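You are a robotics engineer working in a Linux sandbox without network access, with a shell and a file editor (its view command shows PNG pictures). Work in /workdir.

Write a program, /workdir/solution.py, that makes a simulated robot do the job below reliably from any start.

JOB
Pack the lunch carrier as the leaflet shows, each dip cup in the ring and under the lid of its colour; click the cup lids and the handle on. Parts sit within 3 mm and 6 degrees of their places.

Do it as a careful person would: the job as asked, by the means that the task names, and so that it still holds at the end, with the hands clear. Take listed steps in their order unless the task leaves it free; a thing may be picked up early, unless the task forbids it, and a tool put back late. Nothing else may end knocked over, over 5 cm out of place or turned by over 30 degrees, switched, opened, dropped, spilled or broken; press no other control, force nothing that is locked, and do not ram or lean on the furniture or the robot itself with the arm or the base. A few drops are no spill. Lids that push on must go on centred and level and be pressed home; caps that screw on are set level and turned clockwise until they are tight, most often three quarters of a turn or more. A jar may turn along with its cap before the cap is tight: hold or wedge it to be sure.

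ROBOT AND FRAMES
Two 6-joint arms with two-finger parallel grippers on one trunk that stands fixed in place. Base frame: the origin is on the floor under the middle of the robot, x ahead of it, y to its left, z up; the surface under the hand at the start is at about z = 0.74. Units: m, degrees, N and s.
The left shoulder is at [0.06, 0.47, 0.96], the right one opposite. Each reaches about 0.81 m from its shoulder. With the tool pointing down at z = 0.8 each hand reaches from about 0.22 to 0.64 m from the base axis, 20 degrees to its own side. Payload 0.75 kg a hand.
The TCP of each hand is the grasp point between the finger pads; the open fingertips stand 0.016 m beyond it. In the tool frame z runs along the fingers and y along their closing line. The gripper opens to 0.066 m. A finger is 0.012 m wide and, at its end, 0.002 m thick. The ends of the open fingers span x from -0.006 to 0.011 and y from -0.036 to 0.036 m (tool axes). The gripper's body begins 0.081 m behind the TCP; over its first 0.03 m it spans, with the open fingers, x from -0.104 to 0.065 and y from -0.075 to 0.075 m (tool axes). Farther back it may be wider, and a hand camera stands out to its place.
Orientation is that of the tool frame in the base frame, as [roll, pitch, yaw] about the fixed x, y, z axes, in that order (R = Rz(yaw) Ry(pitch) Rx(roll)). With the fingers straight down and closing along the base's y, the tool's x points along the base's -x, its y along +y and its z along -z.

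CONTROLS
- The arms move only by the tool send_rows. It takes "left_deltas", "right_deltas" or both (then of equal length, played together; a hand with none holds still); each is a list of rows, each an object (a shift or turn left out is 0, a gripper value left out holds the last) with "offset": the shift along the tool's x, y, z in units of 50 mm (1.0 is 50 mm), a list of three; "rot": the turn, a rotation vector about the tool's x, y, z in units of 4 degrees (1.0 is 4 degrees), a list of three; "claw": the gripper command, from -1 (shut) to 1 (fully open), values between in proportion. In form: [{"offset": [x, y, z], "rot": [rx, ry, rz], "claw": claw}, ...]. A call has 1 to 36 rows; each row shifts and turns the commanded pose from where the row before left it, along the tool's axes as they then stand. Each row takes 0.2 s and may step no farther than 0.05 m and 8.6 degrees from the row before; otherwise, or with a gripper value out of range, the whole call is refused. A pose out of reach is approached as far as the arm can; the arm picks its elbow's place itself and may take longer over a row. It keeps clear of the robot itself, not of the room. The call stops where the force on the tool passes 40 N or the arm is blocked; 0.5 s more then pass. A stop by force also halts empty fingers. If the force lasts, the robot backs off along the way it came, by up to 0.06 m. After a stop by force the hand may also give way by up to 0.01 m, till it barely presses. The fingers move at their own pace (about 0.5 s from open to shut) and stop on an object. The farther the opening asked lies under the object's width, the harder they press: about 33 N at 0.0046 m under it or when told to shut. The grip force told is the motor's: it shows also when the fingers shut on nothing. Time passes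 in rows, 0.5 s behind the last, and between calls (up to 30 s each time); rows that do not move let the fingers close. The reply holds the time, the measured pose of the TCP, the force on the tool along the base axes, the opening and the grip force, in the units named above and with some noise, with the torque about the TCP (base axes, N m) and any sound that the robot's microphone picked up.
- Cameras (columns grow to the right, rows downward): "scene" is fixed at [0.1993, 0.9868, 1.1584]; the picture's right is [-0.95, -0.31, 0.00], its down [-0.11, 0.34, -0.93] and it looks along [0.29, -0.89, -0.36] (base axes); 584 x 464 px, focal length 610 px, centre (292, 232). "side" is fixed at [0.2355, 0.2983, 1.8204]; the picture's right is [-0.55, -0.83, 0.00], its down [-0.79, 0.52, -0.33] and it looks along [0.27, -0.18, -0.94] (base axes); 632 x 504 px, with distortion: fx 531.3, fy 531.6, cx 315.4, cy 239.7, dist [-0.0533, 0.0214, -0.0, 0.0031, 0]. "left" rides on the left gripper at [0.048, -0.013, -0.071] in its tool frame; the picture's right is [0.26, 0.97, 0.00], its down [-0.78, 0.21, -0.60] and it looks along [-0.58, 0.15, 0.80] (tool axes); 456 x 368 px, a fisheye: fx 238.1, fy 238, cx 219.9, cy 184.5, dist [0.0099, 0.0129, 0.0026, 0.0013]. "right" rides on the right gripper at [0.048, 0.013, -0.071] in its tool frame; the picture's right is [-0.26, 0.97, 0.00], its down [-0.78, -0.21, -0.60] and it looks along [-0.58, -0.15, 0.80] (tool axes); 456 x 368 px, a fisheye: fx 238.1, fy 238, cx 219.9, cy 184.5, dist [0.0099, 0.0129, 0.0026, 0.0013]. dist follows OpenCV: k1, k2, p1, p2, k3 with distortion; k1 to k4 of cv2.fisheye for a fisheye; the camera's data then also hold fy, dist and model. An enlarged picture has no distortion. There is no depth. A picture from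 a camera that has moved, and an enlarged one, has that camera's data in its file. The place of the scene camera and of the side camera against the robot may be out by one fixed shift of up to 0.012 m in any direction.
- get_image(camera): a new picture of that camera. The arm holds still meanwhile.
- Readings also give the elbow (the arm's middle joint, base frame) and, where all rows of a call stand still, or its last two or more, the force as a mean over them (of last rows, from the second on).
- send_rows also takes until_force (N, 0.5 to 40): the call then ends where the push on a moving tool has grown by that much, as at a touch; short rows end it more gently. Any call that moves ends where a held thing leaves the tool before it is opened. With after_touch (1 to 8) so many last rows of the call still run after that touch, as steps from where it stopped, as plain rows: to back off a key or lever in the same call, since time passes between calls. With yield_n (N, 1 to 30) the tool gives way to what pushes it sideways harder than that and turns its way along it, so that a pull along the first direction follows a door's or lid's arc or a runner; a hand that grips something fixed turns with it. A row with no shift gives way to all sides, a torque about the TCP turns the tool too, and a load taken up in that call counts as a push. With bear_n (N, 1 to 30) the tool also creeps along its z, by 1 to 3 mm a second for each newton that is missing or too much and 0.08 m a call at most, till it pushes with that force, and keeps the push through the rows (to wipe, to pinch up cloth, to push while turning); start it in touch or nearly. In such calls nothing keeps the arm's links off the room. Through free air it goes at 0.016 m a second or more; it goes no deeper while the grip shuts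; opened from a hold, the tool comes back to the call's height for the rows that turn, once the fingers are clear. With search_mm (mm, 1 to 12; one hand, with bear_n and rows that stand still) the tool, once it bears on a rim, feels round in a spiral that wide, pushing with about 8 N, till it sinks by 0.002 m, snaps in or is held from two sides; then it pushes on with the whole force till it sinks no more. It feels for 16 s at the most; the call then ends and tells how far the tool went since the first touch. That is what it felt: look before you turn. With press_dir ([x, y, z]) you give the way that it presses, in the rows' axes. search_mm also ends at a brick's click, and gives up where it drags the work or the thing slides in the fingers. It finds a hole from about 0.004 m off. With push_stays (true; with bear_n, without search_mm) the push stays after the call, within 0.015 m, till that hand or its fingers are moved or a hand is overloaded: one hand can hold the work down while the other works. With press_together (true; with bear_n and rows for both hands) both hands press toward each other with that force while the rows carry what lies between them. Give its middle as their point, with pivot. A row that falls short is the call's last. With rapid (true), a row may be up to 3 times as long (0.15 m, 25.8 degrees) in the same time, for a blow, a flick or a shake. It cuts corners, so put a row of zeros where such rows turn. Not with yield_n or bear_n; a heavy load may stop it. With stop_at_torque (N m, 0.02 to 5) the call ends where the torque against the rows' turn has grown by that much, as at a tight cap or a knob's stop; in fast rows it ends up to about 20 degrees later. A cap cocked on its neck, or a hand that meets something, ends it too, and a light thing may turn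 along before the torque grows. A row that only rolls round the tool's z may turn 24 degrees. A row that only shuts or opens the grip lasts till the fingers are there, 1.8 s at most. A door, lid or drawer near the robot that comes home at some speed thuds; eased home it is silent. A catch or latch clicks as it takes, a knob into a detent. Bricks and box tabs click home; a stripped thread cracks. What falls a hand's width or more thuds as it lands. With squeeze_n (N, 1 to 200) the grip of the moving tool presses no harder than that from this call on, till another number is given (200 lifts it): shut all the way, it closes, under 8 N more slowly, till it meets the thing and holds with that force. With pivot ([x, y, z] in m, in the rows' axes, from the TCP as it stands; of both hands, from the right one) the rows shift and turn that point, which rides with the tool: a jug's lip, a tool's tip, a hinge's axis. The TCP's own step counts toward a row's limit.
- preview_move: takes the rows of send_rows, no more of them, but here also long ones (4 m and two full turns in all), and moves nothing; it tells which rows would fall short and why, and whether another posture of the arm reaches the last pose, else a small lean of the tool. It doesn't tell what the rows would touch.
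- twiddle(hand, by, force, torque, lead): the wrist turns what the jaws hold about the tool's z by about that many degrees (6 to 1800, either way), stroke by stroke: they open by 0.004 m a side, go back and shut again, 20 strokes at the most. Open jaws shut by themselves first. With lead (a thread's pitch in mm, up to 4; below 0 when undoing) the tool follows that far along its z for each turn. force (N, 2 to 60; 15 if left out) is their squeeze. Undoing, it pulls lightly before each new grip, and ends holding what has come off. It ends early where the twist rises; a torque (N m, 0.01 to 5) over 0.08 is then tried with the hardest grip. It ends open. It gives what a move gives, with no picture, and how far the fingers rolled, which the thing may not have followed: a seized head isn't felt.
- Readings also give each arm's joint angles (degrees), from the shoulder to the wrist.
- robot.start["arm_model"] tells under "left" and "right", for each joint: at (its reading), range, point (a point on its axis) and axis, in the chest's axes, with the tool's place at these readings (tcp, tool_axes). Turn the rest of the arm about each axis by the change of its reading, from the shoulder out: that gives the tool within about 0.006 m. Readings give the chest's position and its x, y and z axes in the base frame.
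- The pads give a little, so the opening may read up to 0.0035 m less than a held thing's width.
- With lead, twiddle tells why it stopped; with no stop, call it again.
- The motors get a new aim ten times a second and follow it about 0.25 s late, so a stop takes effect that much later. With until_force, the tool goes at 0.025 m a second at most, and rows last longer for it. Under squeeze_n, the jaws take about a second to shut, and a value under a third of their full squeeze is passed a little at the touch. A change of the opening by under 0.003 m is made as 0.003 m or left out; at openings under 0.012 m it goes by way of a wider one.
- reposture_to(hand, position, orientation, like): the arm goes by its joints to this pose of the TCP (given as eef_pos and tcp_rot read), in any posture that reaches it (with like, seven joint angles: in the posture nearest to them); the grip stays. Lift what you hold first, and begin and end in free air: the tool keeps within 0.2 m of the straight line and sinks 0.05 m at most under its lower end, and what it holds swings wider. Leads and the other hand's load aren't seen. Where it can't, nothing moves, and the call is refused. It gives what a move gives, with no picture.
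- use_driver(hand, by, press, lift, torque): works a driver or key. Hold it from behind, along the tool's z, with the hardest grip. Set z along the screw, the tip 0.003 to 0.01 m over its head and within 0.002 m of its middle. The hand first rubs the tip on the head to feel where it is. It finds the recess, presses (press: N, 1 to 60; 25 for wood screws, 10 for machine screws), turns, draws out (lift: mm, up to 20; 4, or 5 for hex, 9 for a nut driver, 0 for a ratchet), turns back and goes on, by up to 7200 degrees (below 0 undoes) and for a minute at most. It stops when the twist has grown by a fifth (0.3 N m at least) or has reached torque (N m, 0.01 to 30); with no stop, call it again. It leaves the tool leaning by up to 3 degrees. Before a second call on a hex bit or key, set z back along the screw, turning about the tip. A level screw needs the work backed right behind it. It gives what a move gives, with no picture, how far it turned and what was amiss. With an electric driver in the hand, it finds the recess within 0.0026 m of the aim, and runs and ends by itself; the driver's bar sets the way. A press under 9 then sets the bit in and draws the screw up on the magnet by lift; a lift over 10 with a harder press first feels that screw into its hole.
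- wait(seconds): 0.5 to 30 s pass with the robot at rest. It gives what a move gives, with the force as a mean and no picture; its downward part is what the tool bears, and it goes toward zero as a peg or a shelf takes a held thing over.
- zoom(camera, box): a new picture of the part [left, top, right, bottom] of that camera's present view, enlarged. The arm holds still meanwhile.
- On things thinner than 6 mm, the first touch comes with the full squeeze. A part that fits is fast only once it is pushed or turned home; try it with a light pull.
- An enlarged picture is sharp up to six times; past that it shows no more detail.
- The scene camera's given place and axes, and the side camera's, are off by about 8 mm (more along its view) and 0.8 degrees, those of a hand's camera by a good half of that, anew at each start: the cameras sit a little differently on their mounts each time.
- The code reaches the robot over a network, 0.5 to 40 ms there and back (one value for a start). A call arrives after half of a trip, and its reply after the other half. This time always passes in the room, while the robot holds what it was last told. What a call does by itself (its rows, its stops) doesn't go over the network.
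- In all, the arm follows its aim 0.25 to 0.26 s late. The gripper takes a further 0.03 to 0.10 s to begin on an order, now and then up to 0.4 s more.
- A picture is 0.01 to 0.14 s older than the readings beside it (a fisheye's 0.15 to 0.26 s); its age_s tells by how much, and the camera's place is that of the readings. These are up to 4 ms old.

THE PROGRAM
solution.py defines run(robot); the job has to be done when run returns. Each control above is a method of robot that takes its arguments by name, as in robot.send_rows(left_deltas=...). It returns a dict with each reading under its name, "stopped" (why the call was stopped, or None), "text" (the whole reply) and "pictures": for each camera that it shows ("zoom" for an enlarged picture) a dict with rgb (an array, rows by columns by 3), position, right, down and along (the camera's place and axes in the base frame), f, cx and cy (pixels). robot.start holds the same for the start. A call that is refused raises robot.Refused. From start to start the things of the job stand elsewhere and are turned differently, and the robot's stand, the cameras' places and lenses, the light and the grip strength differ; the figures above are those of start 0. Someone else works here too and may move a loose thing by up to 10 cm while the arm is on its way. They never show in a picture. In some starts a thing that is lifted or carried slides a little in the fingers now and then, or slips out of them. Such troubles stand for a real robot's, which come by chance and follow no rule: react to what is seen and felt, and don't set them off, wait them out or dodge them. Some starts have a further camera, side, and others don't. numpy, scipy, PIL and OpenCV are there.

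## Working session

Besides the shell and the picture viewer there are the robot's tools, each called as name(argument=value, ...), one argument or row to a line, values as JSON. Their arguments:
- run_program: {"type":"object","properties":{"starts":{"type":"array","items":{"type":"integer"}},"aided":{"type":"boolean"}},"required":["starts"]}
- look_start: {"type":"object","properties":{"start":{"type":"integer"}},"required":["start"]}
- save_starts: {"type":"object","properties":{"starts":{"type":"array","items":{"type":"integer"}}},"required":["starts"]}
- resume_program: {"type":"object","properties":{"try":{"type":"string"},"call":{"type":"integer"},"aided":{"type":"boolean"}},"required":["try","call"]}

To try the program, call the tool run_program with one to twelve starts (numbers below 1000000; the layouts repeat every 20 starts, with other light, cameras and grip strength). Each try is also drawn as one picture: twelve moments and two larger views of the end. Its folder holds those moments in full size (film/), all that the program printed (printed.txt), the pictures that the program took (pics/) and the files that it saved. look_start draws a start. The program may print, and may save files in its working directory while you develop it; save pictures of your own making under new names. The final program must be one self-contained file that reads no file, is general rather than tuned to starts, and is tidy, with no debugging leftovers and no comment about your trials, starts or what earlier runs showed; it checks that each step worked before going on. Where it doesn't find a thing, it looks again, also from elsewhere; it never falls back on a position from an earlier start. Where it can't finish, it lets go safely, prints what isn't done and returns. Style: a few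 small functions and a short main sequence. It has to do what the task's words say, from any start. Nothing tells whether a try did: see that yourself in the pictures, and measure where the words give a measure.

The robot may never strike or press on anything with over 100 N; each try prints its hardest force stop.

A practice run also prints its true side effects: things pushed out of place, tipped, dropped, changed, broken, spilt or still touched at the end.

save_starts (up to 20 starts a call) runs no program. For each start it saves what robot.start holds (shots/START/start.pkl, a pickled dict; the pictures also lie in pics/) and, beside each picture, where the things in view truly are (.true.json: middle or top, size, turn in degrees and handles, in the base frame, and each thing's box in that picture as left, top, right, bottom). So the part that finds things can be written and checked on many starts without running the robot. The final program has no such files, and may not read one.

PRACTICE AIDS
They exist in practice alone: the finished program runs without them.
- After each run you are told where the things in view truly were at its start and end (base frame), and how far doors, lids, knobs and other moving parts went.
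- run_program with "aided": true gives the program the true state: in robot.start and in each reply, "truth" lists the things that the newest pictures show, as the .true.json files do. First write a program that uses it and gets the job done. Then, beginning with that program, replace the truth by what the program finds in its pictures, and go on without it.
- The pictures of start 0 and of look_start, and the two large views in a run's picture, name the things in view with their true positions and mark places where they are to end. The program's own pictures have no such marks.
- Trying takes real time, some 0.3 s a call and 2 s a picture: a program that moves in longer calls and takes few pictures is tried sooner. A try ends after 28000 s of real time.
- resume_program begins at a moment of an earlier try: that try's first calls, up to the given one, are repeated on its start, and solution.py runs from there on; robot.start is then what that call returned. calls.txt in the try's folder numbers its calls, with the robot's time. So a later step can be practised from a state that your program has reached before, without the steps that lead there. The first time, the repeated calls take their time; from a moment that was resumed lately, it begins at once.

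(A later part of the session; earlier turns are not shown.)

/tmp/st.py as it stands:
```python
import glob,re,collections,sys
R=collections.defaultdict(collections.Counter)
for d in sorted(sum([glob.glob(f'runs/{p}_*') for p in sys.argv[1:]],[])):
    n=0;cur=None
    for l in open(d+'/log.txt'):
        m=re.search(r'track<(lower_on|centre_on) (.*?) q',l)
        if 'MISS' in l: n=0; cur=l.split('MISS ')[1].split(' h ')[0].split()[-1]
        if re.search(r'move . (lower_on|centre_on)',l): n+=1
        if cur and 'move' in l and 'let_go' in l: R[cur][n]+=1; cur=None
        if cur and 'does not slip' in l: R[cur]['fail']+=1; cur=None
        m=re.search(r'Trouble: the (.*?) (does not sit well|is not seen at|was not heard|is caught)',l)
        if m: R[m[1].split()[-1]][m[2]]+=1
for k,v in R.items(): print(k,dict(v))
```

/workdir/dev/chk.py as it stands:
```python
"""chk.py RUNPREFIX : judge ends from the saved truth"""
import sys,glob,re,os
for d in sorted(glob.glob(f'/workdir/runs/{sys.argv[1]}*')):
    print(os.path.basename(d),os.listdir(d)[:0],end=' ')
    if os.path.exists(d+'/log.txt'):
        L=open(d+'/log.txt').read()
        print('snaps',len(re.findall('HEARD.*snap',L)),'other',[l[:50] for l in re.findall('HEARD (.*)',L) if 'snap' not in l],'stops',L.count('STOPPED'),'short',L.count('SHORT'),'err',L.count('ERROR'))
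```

run_program(
  starts=[52,55,62,63,64,65,66,67,68,69,70,71],
  aided=true,
)

```text
start 52: the program ran to its end; ended at 947 s after 601 calls; force stops 0; side effects: none; picture: runs/046_start52/film.png
truly, at the start (base frame, m): carrier frame middle [0.576, 0.057, 0.824], turned -19.0 degrees; blue rice tin middle [0.45, 0.38, 0.769], turned -90.0 degrees; red adobo tin middle [0.61, 0.38, 0.769], turned -90.0 degrees; yellow dip tin middle [0.45, -0.195, 0.769], turned -90.0 degrees; red dip cup middle [0.649, 0.258, 0.757], turned 17.0 degrees; yellow dip cup middle [0.408, 0.212, 0.757], turned 56.0 degrees; green dip cup middle [0.565, 0.235, 0.757], turned -90.0 degrees; carrier lid middle [0.592, -0.217, 0.759], turned 0.0 degrees; red cup lid middle [0.509, 0.201, 0.749], turned -86.0 degrees; yellow cup lid middle [0.595, -0.338, 0.749], turned -90.0 degrees; green cup lid middle [0.655, -0.315, 0.749], turned -90.0 degrees; carrier handle middle [0.475, -0.34, 0.775], turned 0.0 degrees; carrier lid tray middle [0.53, -0.24, 0.748], turned -90.0 degrees
truly, at the end (base frame, m): carrier frame middle [0.396, 0.059, 0.824], turned 4.0 degrees; blue rice tin middle [0.396, 0.058, 0.772], turned -176.0 degrees; red adobo tin middle [0.396, 0.059, 0.817], turned -175.0 degrees; yellow dip tin middle [0.395, 0.059, 0.862], turned 4.0 degrees; red dip cup middle [0.367, 0.039, 0.858], turned -133.0 degrees; yellow dip cup middle [0.392, 0.093, 0.858], turned 167.0 degrees; green dip cup middle [0.427, 0.043, 0.858], turned -92.0 degrees; carrier lid middle [0.394, 0.059, 0.898], turned 69.0 degrees; red cup lid middle [0.367, 0.039, 0.871], turned 36.0 degrees; yellow cup lid middle [0.392, 0.093, 0.871], turned 142.0 degrees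; green cup lid middle [0.427, 0.043, 0.871], turned -12.0 degrees; carrier handle middle [0.396, 0.059, 0.922], turned 4.0 degrees; rice and adobo tray middle [0.533, 0.327, 0.746], turned -89.0 degrees; carrier lid tray middle [0.53, -0.24, 0.748], turned -90.0 degrees

start 55: the program ran to its end; ended at 988 s after 612 calls; force stops 0; side effects: none; picture: runs/046_start55/film.png
truly, at the start (base frame, m): carrier frame middle [0.409, 0.072, 0.824], turned 16.0 degrees; blue rice tin middle [0.35, 0.43, 0.769], turned -90.0 degrees; red adobo tin middle [0.51, 0.43, 0.769], turned -90.0 degrees; yellow dip tin middle [0.35, -0.145, 0.769], turned -90.0 degrees; red dip cup middle [0.548, 0.3, 0.757], turned -29.0 degrees; yellow dip cup middle [0.33, 0.285, 0.757], turned -90.0 degrees; green dip cup middle [0.465, 0.285, 0.757], turned -90.0 degrees; carrier lid middle [0.51, -0.14, 0.759], turned -90.0 degrees; red cup lid middle [0.397, 0.285, 0.749], turned -90.0 degrees; yellow cup lid middle [0.5, -0.365, 0.745], turned -63.0 degrees; green cup lid middle [0.553, -0.28, 0.749], turned -102.0 degrees; carrier handle middle [0.379, -0.298, 0.755], turned 110.0 degrees; carrier lid tray middle [0.43, -0.19, 0.748], turned -90.0 degrees; rice and adobo tray middle [0.43, 0.38, 0.746], turned -90.0 degrees; lunch carrier leaflet middle [0.721, 0.098, 0.873], turned -91.0 degrees
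truly, at the end (base frame, m): carrier frame middle [0.308, 0.082, 0.824], turned 1.0 degrees; blue rice tin middle [0.309, 0.082, 0.772], turned -180.0 degrees; red adobo tin middle [0.309, 0.082, 0.817], turned -180.0 degrees; yellow dip tin middle [0.309, 0.082, 0.862], turned 0.0 degrees; red dip cup middle [0.28, 0.064, 0.858], turned -173.0 degrees; yellow dip cup middle [0.31, 0.115, 0.858], turned 30.0 degrees; green dip cup middle [0.34, 0.065, 0.858], turned -100.0 degrees; carrier lid middle [0.31, 0.082, 0.897], turned -60.0 degrees; red cup lid middle [0.28, 0.064, 0.871], turned -118.0 degrees; yellow cup lid middle [0.31, 0.115, 0.871], turned 59.0 degrees; green cup lid middle [0.34, 0.065, 0.871], turned 166.0 degrees; carrier handle middle [0.308, 0.082, 0.922], turned -180.0 degrees; rice and adobo tray middle [0.432, 0.38, 0.746], turned -90.0 degrees; carrier lid tray middle [0.43, -0.19, 0.748], turned -90.0 degrees

start 62: the program ran to its end; ended at 920 s after 590 calls; force stops 0; side effects: none; picture: runs/046_start62/film.png
truly, at the start (base frame, m): carrier frame middle [0.455, 0.142, 0.824], turned -116.0 degrees; blue rice tin middle [0.427, 0.517, 0.769], turned 166.0 degrees; red adobo tin middle [0.61, 0.48, 0.769], turned -90.0 degrees; yellow dip tin middle [0.45, -0.095, 0.769], turned -90.0 degrees; red dip cup middle [0.725, 0.448, 0.754], turned 37.0 degrees; yellow dip cup middle [0.396, 0.341, 0.757], turned -180.0 degrees; green dip cup middle [0.565, 0.335, 0.757], turned -90.0 degrees; carrier lid middle [0.61, -0.09, 0.759], turned -90.0 degrees; red cup lid middle [0.496, 0.319, 0.749], turned -111.0 degrees; yellow cup lid middle [0.595, -0.238, 0.749], turned -90.0 degrees; green cup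 lid middle [0.65, -0.26, 0.749], turned 98.0 degrees; carrier handle middle [0.475, -0.24, 0.775], turned 0.0 degrees; rice and adobo tray middle [0.53, 0.43, 0.746], turned -90.0 degrees; carrier lid tray middle [0.53, -0.14, 0.748], turned -90.0 degrees; lunch carrier leaflet middle [0.808, 0.148, 0.873], turned -89.0 degrees
truly, at the end (base frame, m): carrier frame middle [0.406, 0.128, 0.824], turned -179.0 degrees; blue rice tin middle [0.406, 0.128, 0.772], turned 1.0 degrees; red adobo tin middle [0.407, 0.128, 0.817], turned -179.0 degrees; yellow dip tin middle [0.406, 0.129, 0.862], turned 1.0 degrees; red dip cup middle [0.378, 0.111, 0.858], turned -114.0 degrees; yellow dip cup middle [0.406, 0.162, 0.858], turned -62.0 degrees; green dip cup middle [0.437, 0.112, 0.858], turned -113.0 degrees; carrier lid middle [0.406, 0.128, 0.897], turned -74.0 degrees; red cup lid middle [0.378, 0.111, 0.871], turned -137.0 degrees; yellow cup lid middle [0.406, 0.162, 0.871], turned -56.0 degrees; green cup lid middle [0.437, 0.112, 0.871], turned 161.0 degrees; carrier handle middle [0.406, 0.128, 0.922], turned 1.0 degrees; rice and adobo tray middle [0.531, 0.431, 0.746], turned -90.0 degrees

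start 63: the program ran to its end; ended at 992 s after 623 calls; force stops 0; side effects: none; picture: runs/046_start63/film.png
truly, at the start (base frame, m): carrier frame middle [0.397, 0.097, 0.824], turned -55.0 degrees; blue rice tin middle [0.35, 0.43, 0.769], turned -90.0 degrees; red adobo tin middle [0.51, 0.43, 0.769], turned -90.0 degrees; yellow dip tin middle [0.335, -0.166, 0.769], turned 87.0 degrees; red dip cup middle [0.56, 0.29, 0.757], turned 3.0 degrees; yellow dip cup middle [0.287, 0.267, 0.757], turned -143.0 degrees; green dip cup middle [0.465, 0.285, 0.757], turned -90.0 degrees; carrier lid middle [0.52, -0.106, 0.759], turned -83.0 degrees; red cup lid middle [0.397, 0.285, 0.749], turned -90.0 degrees; yellow cup lid middle [0.435, -0.377, 0.745], turned -77.0 degrees; green cup lid middle [0.568, -0.298, 0.749], turned -79.0 degrees; carrier handle middle [0.375, -0.29, 0.775], turned 0.0 degrees; carrier lid tray middle [0.43, -0.19, 0.748], turned -90.0 degrees; rice and adobo tray middle [0.43, 0.38, 0.746], turned -90.0 degrees; lunch carrier leaflet middle [0.716, 0.064, 0.873], turned -89.0 degrees
truly, at the end (base frame, m): carrier frame middle [0.309, 0.073, 0.824], turned 1.0 degrees; blue rice tin middle [0.31, 0.072, 0.772], turned -179.0 degrees; red adobo tin middle [0.309, 0.073, 0.817], turned -179.0 degrees; yellow dip tin middle [0.31, 0.073, 0.862], turned 1.0 degrees; red dip cup middle [0.281, 0.055, 0.858], turned -141.0 degrees; yellow dip cup middle [0.309, 0.106, 0.858], turned -73.0 degrees; green dip cup middle [0.34, 0.056, 0.858], turned -99.0 degrees; carrier lid middle [0.31, 0.074, 0.898], turned -71.0 degrees; red cup lid middle [0.281, 0.055, 0.871], turned -119.0 degrees; yellow cup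 lid middle [0.309, 0.106, 0.871], turned -138.0 degrees; green cup lid middle [0.34, 0.056, 0.871], turned -92.0 degrees; carrier handle middle [0.309, 0.073, 0.922], turned 1.0 degrees; rice and adobo tray middle [0.429, 0.381, 0.746], turned -90.0 degrees; carrier lid tray middle [0.43, -0.19, 0.748], turned -90.0 degrees
Trouble: the right arm stopped: stopped in row 6 (right hand): the held thing left the tool; the commanded pose is now the measured one.

start 64: the program ran to its end; ended at 946 s after 629 calls; force stops 0; side effects: none; picture: runs/046_start64/film.png
truly, at the start (base frame, m): carrier frame middle [0.405, 0.12, 0.824], turned -7.0 degrees; blue rice tin middle [0.396, 0.466, 0.769], turned -2.0 degrees; red adobo tin middle [0.56, 0.43, 0.769], turned -90.0 degrees; yellow dip tin middle [0.421, -0.105, 0.769], turned 95.0 degrees; red dip cup middle [0.58, 0.285, 0.757], turned -90.0 degrees; yellow dip cup middle [0.425, 0.326, 0.757], turned -150.0 degrees; green dip cup middle [0.515, 0.285, 0.757], turned -90.0 degrees; carrier lid middle [0.574, -0.11, 0.759], turned 92.0 degrees; red cup lid middle [0.438, 0.254, 0.749], turned -91.0 degrees; yellow cup lid middle [0.519, -0.376, 0.745], turned -24.0 degrees; green cup lid middle [0.605, -0.265, 0.749], turned -90.0 degrees; carrier handle middle [0.384, -0.28, 0.775], turned 137.0 degrees; carrier lid tray middle [0.48, -0.19, 0.748], turned -90.0 degrees; rice and adobo tray middle [0.48, 0.38, 0.746], turned -90.0 degrees
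truly, at the end (base frame, m): carrier frame middle [0.359, 0.069, 0.824], turned 3.0 degrees; blue rice tin middle [0.359, 0.069, 0.772], turned 3.0 degrees; red adobo tin middle [0.359, 0.069, 0.817], turned -177.0 degrees; yellow dip tin middle [0.359, 0.068, 0.862], turned -177.0 degrees; red dip cup middle [0.388, 0.086, 0.858], turned -45.0 degrees; yellow dip cup middle [0.361, 0.034, 0.858], turned 99.0 degrees; green dip cup middle [0.329, 0.083, 0.858], turned 87.0 degrees; carrier lid middle [0.359, 0.069, 0.897], turned 125.0 degrees; red cup lid middle [0.388, 0.086, 0.871], turned 50.0 degrees; yellow cup lid middle [0.361, 0.034, 0.871], turned 23.0 degrees; green cup lid middle [0.329, 0.083, 0.871], turned -133.0 degrees; carrier handle middle [0.359, 0.069, 0.922], turned -177.0 degrees; rice and adobo tray middle [0.484, 0.379, 0.746], turned -89.0 degrees; carrier lid tray middle [0.48, -0.19, 0.748], turned -90.0 degrees

start 65: the program ran to its end; ended at 921 s after 611 calls; force stops 0; side effects: none; picture: runs/046_start65/film.png
truly, at the start (base frame, m): carrier frame middle [0.465, 0.112, 0.824], turned 12.0 degrees; blue rice tin middle [0.45, 0.43, 0.769], turned -90.0 degrees; red adobo tin middle [0.61, 0.43, 0.769], turned -90.0 degrees; yellow dip tin middle [0.427, -0.116, 0.769], turned 65.0 degrees; red dip cup middle [0.637, 0.26, 0.757], turned -109.0 degrees; yellow dip cup middle [0.427, 0.304, 0.757], turned 81.0 degrees; green dip cup middle [0.565, 0.285, 0.757], turned -90.0 degrees; carrier lid middle [0.61, -0.14, 0.759], turned -90.0 degrees; red cup lid middle [0.481, 0.263, 0.749], turned 95.0 degrees; yellow cup lid middle [0.595, -0.288, 0.749], turned -90.0 degrees; green cup lid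 middle [0.649, -0.292, 0.749], turned 93.0 degrees; carrier handle middle [0.475, -0.29, 0.775], turned 0.0 degrees; carrier lid tray middle [0.53, -0.19, 0.748], turned -90.0 degrees; rice and adobo tray middle [0.53, 0.38, 0.746], turned -90.0 degrees
truly, at the end (base frame, m): carrier frame middle [0.417, 0.076, 0.824], turned 1.0 degrees; blue rice tin middle [0.417, 0.076, 0.772], turned -179.0 degrees; red adobo tin middle [0.417, 0.076, 0.817], turned -179.0 degrees; yellow dip tin middle [0.418, 0.076, 0.862], turned 1.0 degrees; red dip cup middle [0.389, 0.058, 0.858], turned 141.0 degrees; yellow dip cup middle [0.418, 0.109, 0.858], turned 179.0 degrees; green dip cup middle [0.448, 0.059, 0.858], turned -132.0 degrees; carrier lid middle [0.417, 0.076, 0.897], turned -58.0 degrees; red cup lid middle [0.389, 0.058, 0.871], turned -134.0 degrees; yellow cup lid middle [0.418, 0.109, 0.871], turned -74.0 degrees; green cup lid middle [0.448, 0.059, 0.871], turned -55.0 degrees; carrier handle middle [0.417, 0.076, 0.922], turned 0.0 degrees; rice and adobo tray middle [0.53, 0.38, 0.746], turned -90.0 degrees; carrier lid tray middle [0.528, -0.19, 0.748], turned -89.0 degrees

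start 66: the program ran to its end; ended at 967 s after 608 calls; force stops 0; side effects: none; picture: runs/046_start66/film.png
truly, at the start (base frame, m): carrier frame middle [0.48, 0.03, 0.824], turned -11.0 degrees; blue rice tin middle [0.35, 0.33, 0.769], turned -90.0 degrees; red adobo tin middle [0.51, 0.33, 0.769], turned -90.0 degrees; yellow dip tin middle [0.35, -0.245, 0.769], turned -90.0 degrees; red dip cup middle [0.555, 0.176, 0.757], turned 147.0 degrees; yellow dip cup middle [0.296, 0.192, 0.757], turned -29.0 degrees; green dip cup middle [0.457, 0.167, 0.757], turned 31.0 degrees; carrier lid middle [0.51, -0.24, 0.759], turned -90.0 degrees; red cup lid middle [0.397, 0.185, 0.749], turned -90.0 degrees; yellow cup lid middle [0.471, -0.344, 0.749], turned 76.0 degrees; green cup lid middle [0.555, -0.365, 0.749], turned -90.0 degrees; carrier handle middle [0.375, -0.39, 0.775], turned 0.0 degrees; carrier lid tray middle [0.43, -0.29, 0.748], turned -90.0 degrees; rice and adobo tray middle [0.43, 0.28, 0.746], turned -90.0 degrees
truly, at the end (base frame, m): carrier frame middle [0.303, 0.006, 0.824], turned 3.0 degrees; blue rice tin middle [0.303, 0.005, 0.772], turned -178.0 degrees; red adobo tin middle [0.303, 0.005, 0.817], turned -177.0 degrees; yellow dip tin middle [0.302, 0.005, 0.862], turned 3.0 degrees; red dip cup middle [0.274, -0.014, 0.858], turned 21.0 degrees; yellow dip cup middle [0.301, 0.038, 0.858], turned 91.0 degrees; green dip cup middle [0.333, -0.012, 0.858], turned 46.0 degrees; carrier lid middle [0.302, 0.004, 0.897], turned 123.0 degrees; red cup lid middle [0.274, -0.014, 0.871], turned 166.0 degrees; yellow cup lid middle [0.301, 0.038, 0.871], turned 18.0 degrees; green cup lid middle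 [0.333, -0.012, 0.871], turned 148.0 degrees; carrier handle middle [0.303, 0.006, 0.922], turned 2.0 degrees; rice and adobo tray middle [0.43, 0.281, 0.746], turned -90.0 degrees; carrier lid tray middle [0.43, -0.29, 0.748], turned -90.0 degrees
Trouble: the left arm stopped: stopped in row 7 (left hand): the held thing left the tool; the commanded pose is now the measured one.

start 67: the program ran to its end; ended at 932 s after 568 calls; force stops 0; side effects: none; picture: runs/046_start67/film.png
truly, at the start (base frame, m): carrier frame middle [0.471, 0.096, 0.824], turned -12.0 degrees; blue rice tin middle [0.4, 0.43, 0.769], turned -90.0 degrees; red adobo tin middle [0.56, 0.43, 0.769], turned -90.0 degrees; yellow dip tin middle [0.4, -0.145, 0.769], turned -90.0 degrees; red dip cup middle [0.592, 0.303, 0.757], turned -17.0 degrees; yellow dip cup middle [0.368, 0.305, 0.757], turned -58.0 degrees; green dip cup middle [0.515, 0.285, 0.757], turned -90.0 degrees; carrier lid middle [0.56, -0.14, 0.759], turned -90.0 degrees; red cup lid middle [0.454, 0.265, 0.749], turned -78.0 degrees; yellow cup lid middle [0.545, -0.243, 0.749], turned 176.0 degrees; green cup lid middle [0.605, -0.265, 0.749], turned -90.0 degrees; carrier handle middle [0.365, -0.289, 0.755], turned -6.0 degrees; carrier lid tray middle [0.48, -0.19, 0.748], turned -90.0 degrees; rice and adobo tray middle [0.48, 0.38, 0.746], turned -90.0 degrees
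truly, at the end (base frame, m): carrier frame middle [0.356, 0.081, 0.824], turned 0.0 degrees; blue rice tin middle [0.356, 0.08, 0.772], turned -179.0 degrees; red adobo tin middle [0.356, 0.08, 0.817], turned -179.0 degrees; yellow dip tin middle [0.357, 0.08, 0.862], turned 0.0 degrees; red dip cup middle [0.328, 0.062, 0.858], turned -161.0 degrees; yellow dip cup middle [0.357, 0.114, 0.858], turned 29.0 degrees; green dip cup middle [0.387, 0.063, 0.858], turned -97.0 degrees; carrier lid middle [0.356, 0.081, 0.897], turned -59.0 degrees; red cup lid middle [0.328, 0.062, 0.871], turned -104.0 degrees; yellow cup lid middle [0.357, 0.114, 0.871], turned 120.0 degrees; green cup lid middle [0.387, 0.063, 0.871], turned -150.0 degrees; carrier handle middle [0.356, 0.081, 0.922], turned -180.0 degrees; rice and adobo tray middle [0.48, 0.38, 0.746], turned -90.0 degrees; carrier lid tray middle [0.481, -0.189, 0.748], turned -90.0 degrees

start 68: the program ran to its end; ended at 906 s after 562 calls; force stops 0; side effects: none; picture: runs/046_start68/film.png
truly, at the start (base frame, m): carrier frame middle [0.441, 0.147, 0.824], turned -108.0 degrees; blue rice tin middle [0.35, 0.48, 0.769], turned -90.0 degrees; red adobo tin middle [0.527, 0.44, 0.769], turned 1.0 degrees; yellow dip tin middle [0.35, -0.095, 0.769], turned -90.0 degrees; red dip cup middle [0.57, 0.303, 0.757], turned -5.0 degrees; yellow dip cup middle [0.285, 0.357, 0.757], turned -38.0 degrees; green dip cup middle [0.464, 0.313, 0.757], turned 39.0 degrees; carrier lid middle [0.51, -0.09, 0.759], turned -90.0 degrees; red cup lid middle [0.363, 0.358, 0.749], turned 91.0 degrees; yellow cup lid middle [0.497, -0.191, 0.749], turned 7.0 degrees; green cup lid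 middle [0.555, -0.215, 0.749], turned -90.0 degrees; carrier handle middle [0.375, -0.24, 0.775], turned 0.0 degrees; carrier lid tray middle [0.43, -0.14, 0.748], turned -90.0 degrees; rice and adobo tray middle [0.43, 0.43, 0.746], turned -90.0 degrees; lunch carrier leaflet middle [0.723, 0.044, 0.873], turned -94.0 degrees
truly, at the end (base frame, m): carrier frame middle [0.312, 0.133, 0.824], turned 5.0 degrees; blue rice tin middle [0.312, 0.133, 0.772], turned -175.0 degrees; red adobo tin middle [0.312, 0.133, 0.817], turned 4.0 degrees; yellow dip tin middle [0.312, 0.133, 0.862], turned -175.0 degrees; red dip cup middle [0.34, 0.152, 0.858], turned 55.0 degrees; yellow dip cup middle [0.315, 0.098, 0.858], turned -169.0 degrees; green dip cup middle [0.281, 0.146, 0.858], turned -164.0 degrees; carrier lid middle [0.312, 0.132, 0.897], turned -71.0 degrees; red cup lid middle [0.34, 0.152, 0.871], turned -115.0 degrees; yellow cup lid middle [0.315, 0.098, 0.871], turned 112.0 degrees; green cup lid middle [0.281, 0.146, 0.871], turned 63.0 degrees; carrier handle middle [0.312, 0.133, 0.922], turned 5.0 degrees; rice and adobo tray middle [0.43, 0.43, 0.746], turned -90.0 degrees; carrier lid tray middle [0.429, -0.141, 0.748], turned -90.0 degrees

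start 69: the program ran to its end; ended at 960 s after 614 calls; force stops 0; side effects: none; picture: runs/046_start69/film.png
truly, at the start (base frame, m): carrier frame middle [0.495, 0.129, 0.824], turned -177.0 degrees; blue rice tin middle [0.4, 0.48, 0.769], turned -90.0 degrees; red adobo tin middle [0.56, 0.48, 0.769], turned -90.0 degrees; yellow dip tin middle [0.4, -0.095, 0.769], turned -90.0 degrees; red dip cup middle [0.556, 0.348, 0.757], turned 36.0 degrees; yellow dip cup middle [0.355, 0.32, 0.757], turned -162.0 degrees; green dip cup middle [0.481, 0.24, 0.754], turned 134.0 degrees; carrier lid middle [0.56, -0.09, 0.759], turned -90.0 degrees; red cup lid middle [0.447, 0.335, 0.749], turned -90.0 degrees; yellow cup lid middle [0.545, -0.238, 0.749], turned -90.0 degrees; green cup lid middle [0.605, -0.215, 0.749], turned -90.0 degrees; carrier handle middle [0.425, -0.24, 0.775], turned 0.0 degrees; carrier lid tray middle [0.48, -0.14, 0.748], turned -90.0 degrees; rice and adobo tray middle [0.48, 0.43, 0.746], turned -90.0 degrees; lunch carrier leaflet middle [0.763, 0.142, 0.873], turned -89.0 degrees
truly, at the end (base frame, m): carrier frame middle [0.353, 0.111, 0.824], turned -180.0 degrees; blue rice tin middle [0.354, 0.111, 0.772], turned -180.0 degrees; red adobo tin middle [0.353, 0.111, 0.817], turned -180.0 degrees; yellow dip tin middle [0.354, 0.11, 0.862], turned 0.0 degrees; red dip cup middle [0.325, 0.093, 0.858], turned -123.0 degrees; yellow dip cup middle [0.354, 0.144, 0.858], turned -48.0 degrees; green dip cup middle [0.384, 0.093, 0.858], turned 144.0 degrees; carrier lid middle [0.354, 0.11, 0.897], turned -58.0 degrees; red cup lid middle [0.325, 0.093, 0.871], turned 44.0 degrees; yellow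 cup lid middle [0.354, 0.144, 0.871], turned 62.0 degrees; green cup lid middle [0.384, 0.093, 0.871], turned 90.0 degrees; carrier handle middle [0.353, 0.111, 0.922], turned 0.0 degrees; rice and adobo tray middle [0.483, 0.43, 0.746], turned -91.0 degrees; carrier lid tray middle [0.48, -0.14, 0.748], turned -90.0 degrees

start 70: the program ran to its end; ended at 883 s after 562 calls; force stops 0; side effects: none; picture: runs/046_start70/film.png
truly, at the start (base frame, m): carrier frame middle [0.482, 0.206, 0.824], turned 161.0 degrees; blue rice tin middle [0.4, 0.53, 0.769], turned -90.0 degrees; red adobo tin middle [0.56, 0.53, 0.769], turned -90.0 degrees; yellow dip tin middle [0.4, -0.045, 0.769], turned -90.0 degrees; red dip cup middle [0.606, 0.362, 0.757], turned 10.0 degrees; yellow dip cup middle [0.34, 0.399, 0.757], turned -44.0 degrees; green dip cup middle [0.518, 0.4, 0.757], turned 8.0 degrees; carrier lid middle [0.56, -0.04, 0.759], turned -90.0 degrees; red cup lid middle [0.447, 0.385, 0.749], turned -90.0 degrees; yellow cup lid middle [0.545, -0.188, 0.749], turned -90.0 degrees; green cup lid middle [0.605, -0.214, 0.749], turned -143.0 degrees; carrier handle middle [0.425, -0.19, 0.775], turned 0.0 degrees; rice and adobo tray middle [0.48, 0.48, 0.746], turned -90.0 degrees; carrier lid tray middle [0.48, -0.09, 0.748], turned -90.0 degrees; lunch carrier leaflet middle [0.768, 0.176, 0.873], turned -88.0 degrees
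truly, at the end (base frame, m): carrier frame middle [0.354, 0.167, 0.824], turned -179.0 degrees; blue rice tin middle [0.354, 0.166, 0.772], turned -178.0 degrees; red adobo tin middle [0.354, 0.166, 0.817], turned -179.0 degrees; yellow dip tin middle [0.355, 0.166, 0.862], turned -179.0 degrees; red dip cup middle [0.384, 0.183, 0.858], turned 80.0 degrees; yellow dip cup middle [0.356, 0.131, 0.858], turned -146.0 degrees; green dip cup middle [0.325, 0.182, 0.858], turned 168.0 degrees; carrier lid middle [0.356, 0.166, 0.898], turned -100.0 degrees; red cup lid middle [0.384, 0.183, 0.871], turned 44.0 degrees; yellow cup lid middle [0.356, 0.131, 0.871], turned 32.0 degrees; green cup lid middle [0.325, 0.182, 0.871], turned 81.0 degrees; carrier handle middle [0.354, 0.167, 0.922], turned 1.0 degrees; rice and adobo tray middle [0.481, 0.481, 0.746], turned -90.0 degrees

start 71: the program ran to its end; ended at 873 s after 552 calls; force stops 0; side effects: none; picture: runs/046_start71/film.png
truly, at the start (base frame, m): carrier frame middle [0.433, 0.233, 0.824], turned -3.0 degrees; blue rice tin middle [0.35, 0.53, 0.769], turned -90.0 degrees; red adobo tin middle [0.51, 0.53, 0.769], turned -90.0 degrees; yellow dip tin middle [0.35, -0.045, 0.769], turned -90.0 degrees; red dip cup middle [0.514, 0.378, 0.757], turned 176.0 degrees; yellow dip cup middle [0.31, 0.398, 0.757], turned 135.0 degrees; green dip cup middle [0.465, 0.385, 0.757], turned -90.0 degrees; carrier lid middle [0.51, -0.04, 0.759], turned -90.0 degrees; red cup lid middle [0.401, 0.359, 0.749], turned 71.0 degrees; yellow cup lid middle [0.445, -0.279, 0.745], turned 2.0 degrees; green cup lid middle [0.563, -0.142, 0.749], turned 5.0 degrees; carrier handle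 middle [0.375, -0.19, 0.775], turned 0.0 degrees; carrier lid tray middle [0.43, -0.09, 0.748], turned -90.0 degrees; rice and adobo tray middle [0.43, 0.48, 0.746], turned -90.0 degrees; lunch carrier leaflet middle [0.724, 0.18, 0.873], turned -87.0 degrees
truly, at the end (base frame, m): carrier frame middle [0.301, 0.181, 0.824], turned 1.0 degrees; blue rice tin middle [0.302, 0.181, 0.772], turned -179.0 degrees; red adobo tin middle [0.302, 0.18, 0.817], turned -179.0 degrees; yellow dip tin middle [0.301, 0.181, 0.862], turned -178.0 degrees; red dip cup middle [0.331, 0.198, 0.858], turned -170.0 degrees; yellow dip cup middle [0.303, 0.146, 0.858], turned 81.0 degrees; green dip cup middle [0.271, 0.196, 0.858], turned 52.0 degrees; carrier lid middle [0.302, 0.18, 0.898], turned -85.0 degrees; red cup lid middle [0.331, 0.198, 0.871], turned 26.0 degrees; yellow cup lid middle [0.303, 0.146, 0.871], turned -24.0 degrees; green cup lid middle [0.271, 0.196, 0.871], turned 20.0 degrees; carrier handle middle [0.301, 0.181, 0.922], turned 1.0 degrees; rice and adobo tray middle [0.431, 0.479, 0.746], turned -90.0 degrees; carrier lid tray middle [0.429, -0.086, 0.748], turned -90.0 degrees
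```

```bash
cd /workdir/dev; python chk.py 046; python /tmp/st.py 046 2>/dev/null || (cd ..; python /tmp/st.py 046); cd ..; python /tmp/st.py 046
```

```text
046_start52 [] snaps 4 other [] stops 0 short 0 err 0
046_start55 [] snaps 4 other [] stops 0 short 0 err 0
046_start62 [] snaps 4 other [] stops 0 short 0 err 0
046_start63 [] snaps 4 other [] stops 1 short 0 err 0
046_start64 [] snaps 4 other [] stops 0 short 0 err 0
046_start65 [] snaps 4 other [] stops 0 short 0 err 0
046_start66 [] snaps 4 other ['heard: thud'] stops 1 short 0 err 0
046_start67 [] snaps 4 other [] stops 0 short 0 err 0
046_start68 [] snaps 4 other [] stops 0 short 0 err 0
046_start69 [] snaps 4 other [] stops 0 short 0 err 0
046_start70 [] snaps 4 other [] stops 0 short 0 err 0
046_start71 [] snaps 4 other [] stops 0 short 0 err 0
tin {1: 36}
cup {1: 36}
cap {1: 35, 3: 1}
lid {0: 10, 1: 1, 2: 1}
handle {1: 10, 2: 2}
```

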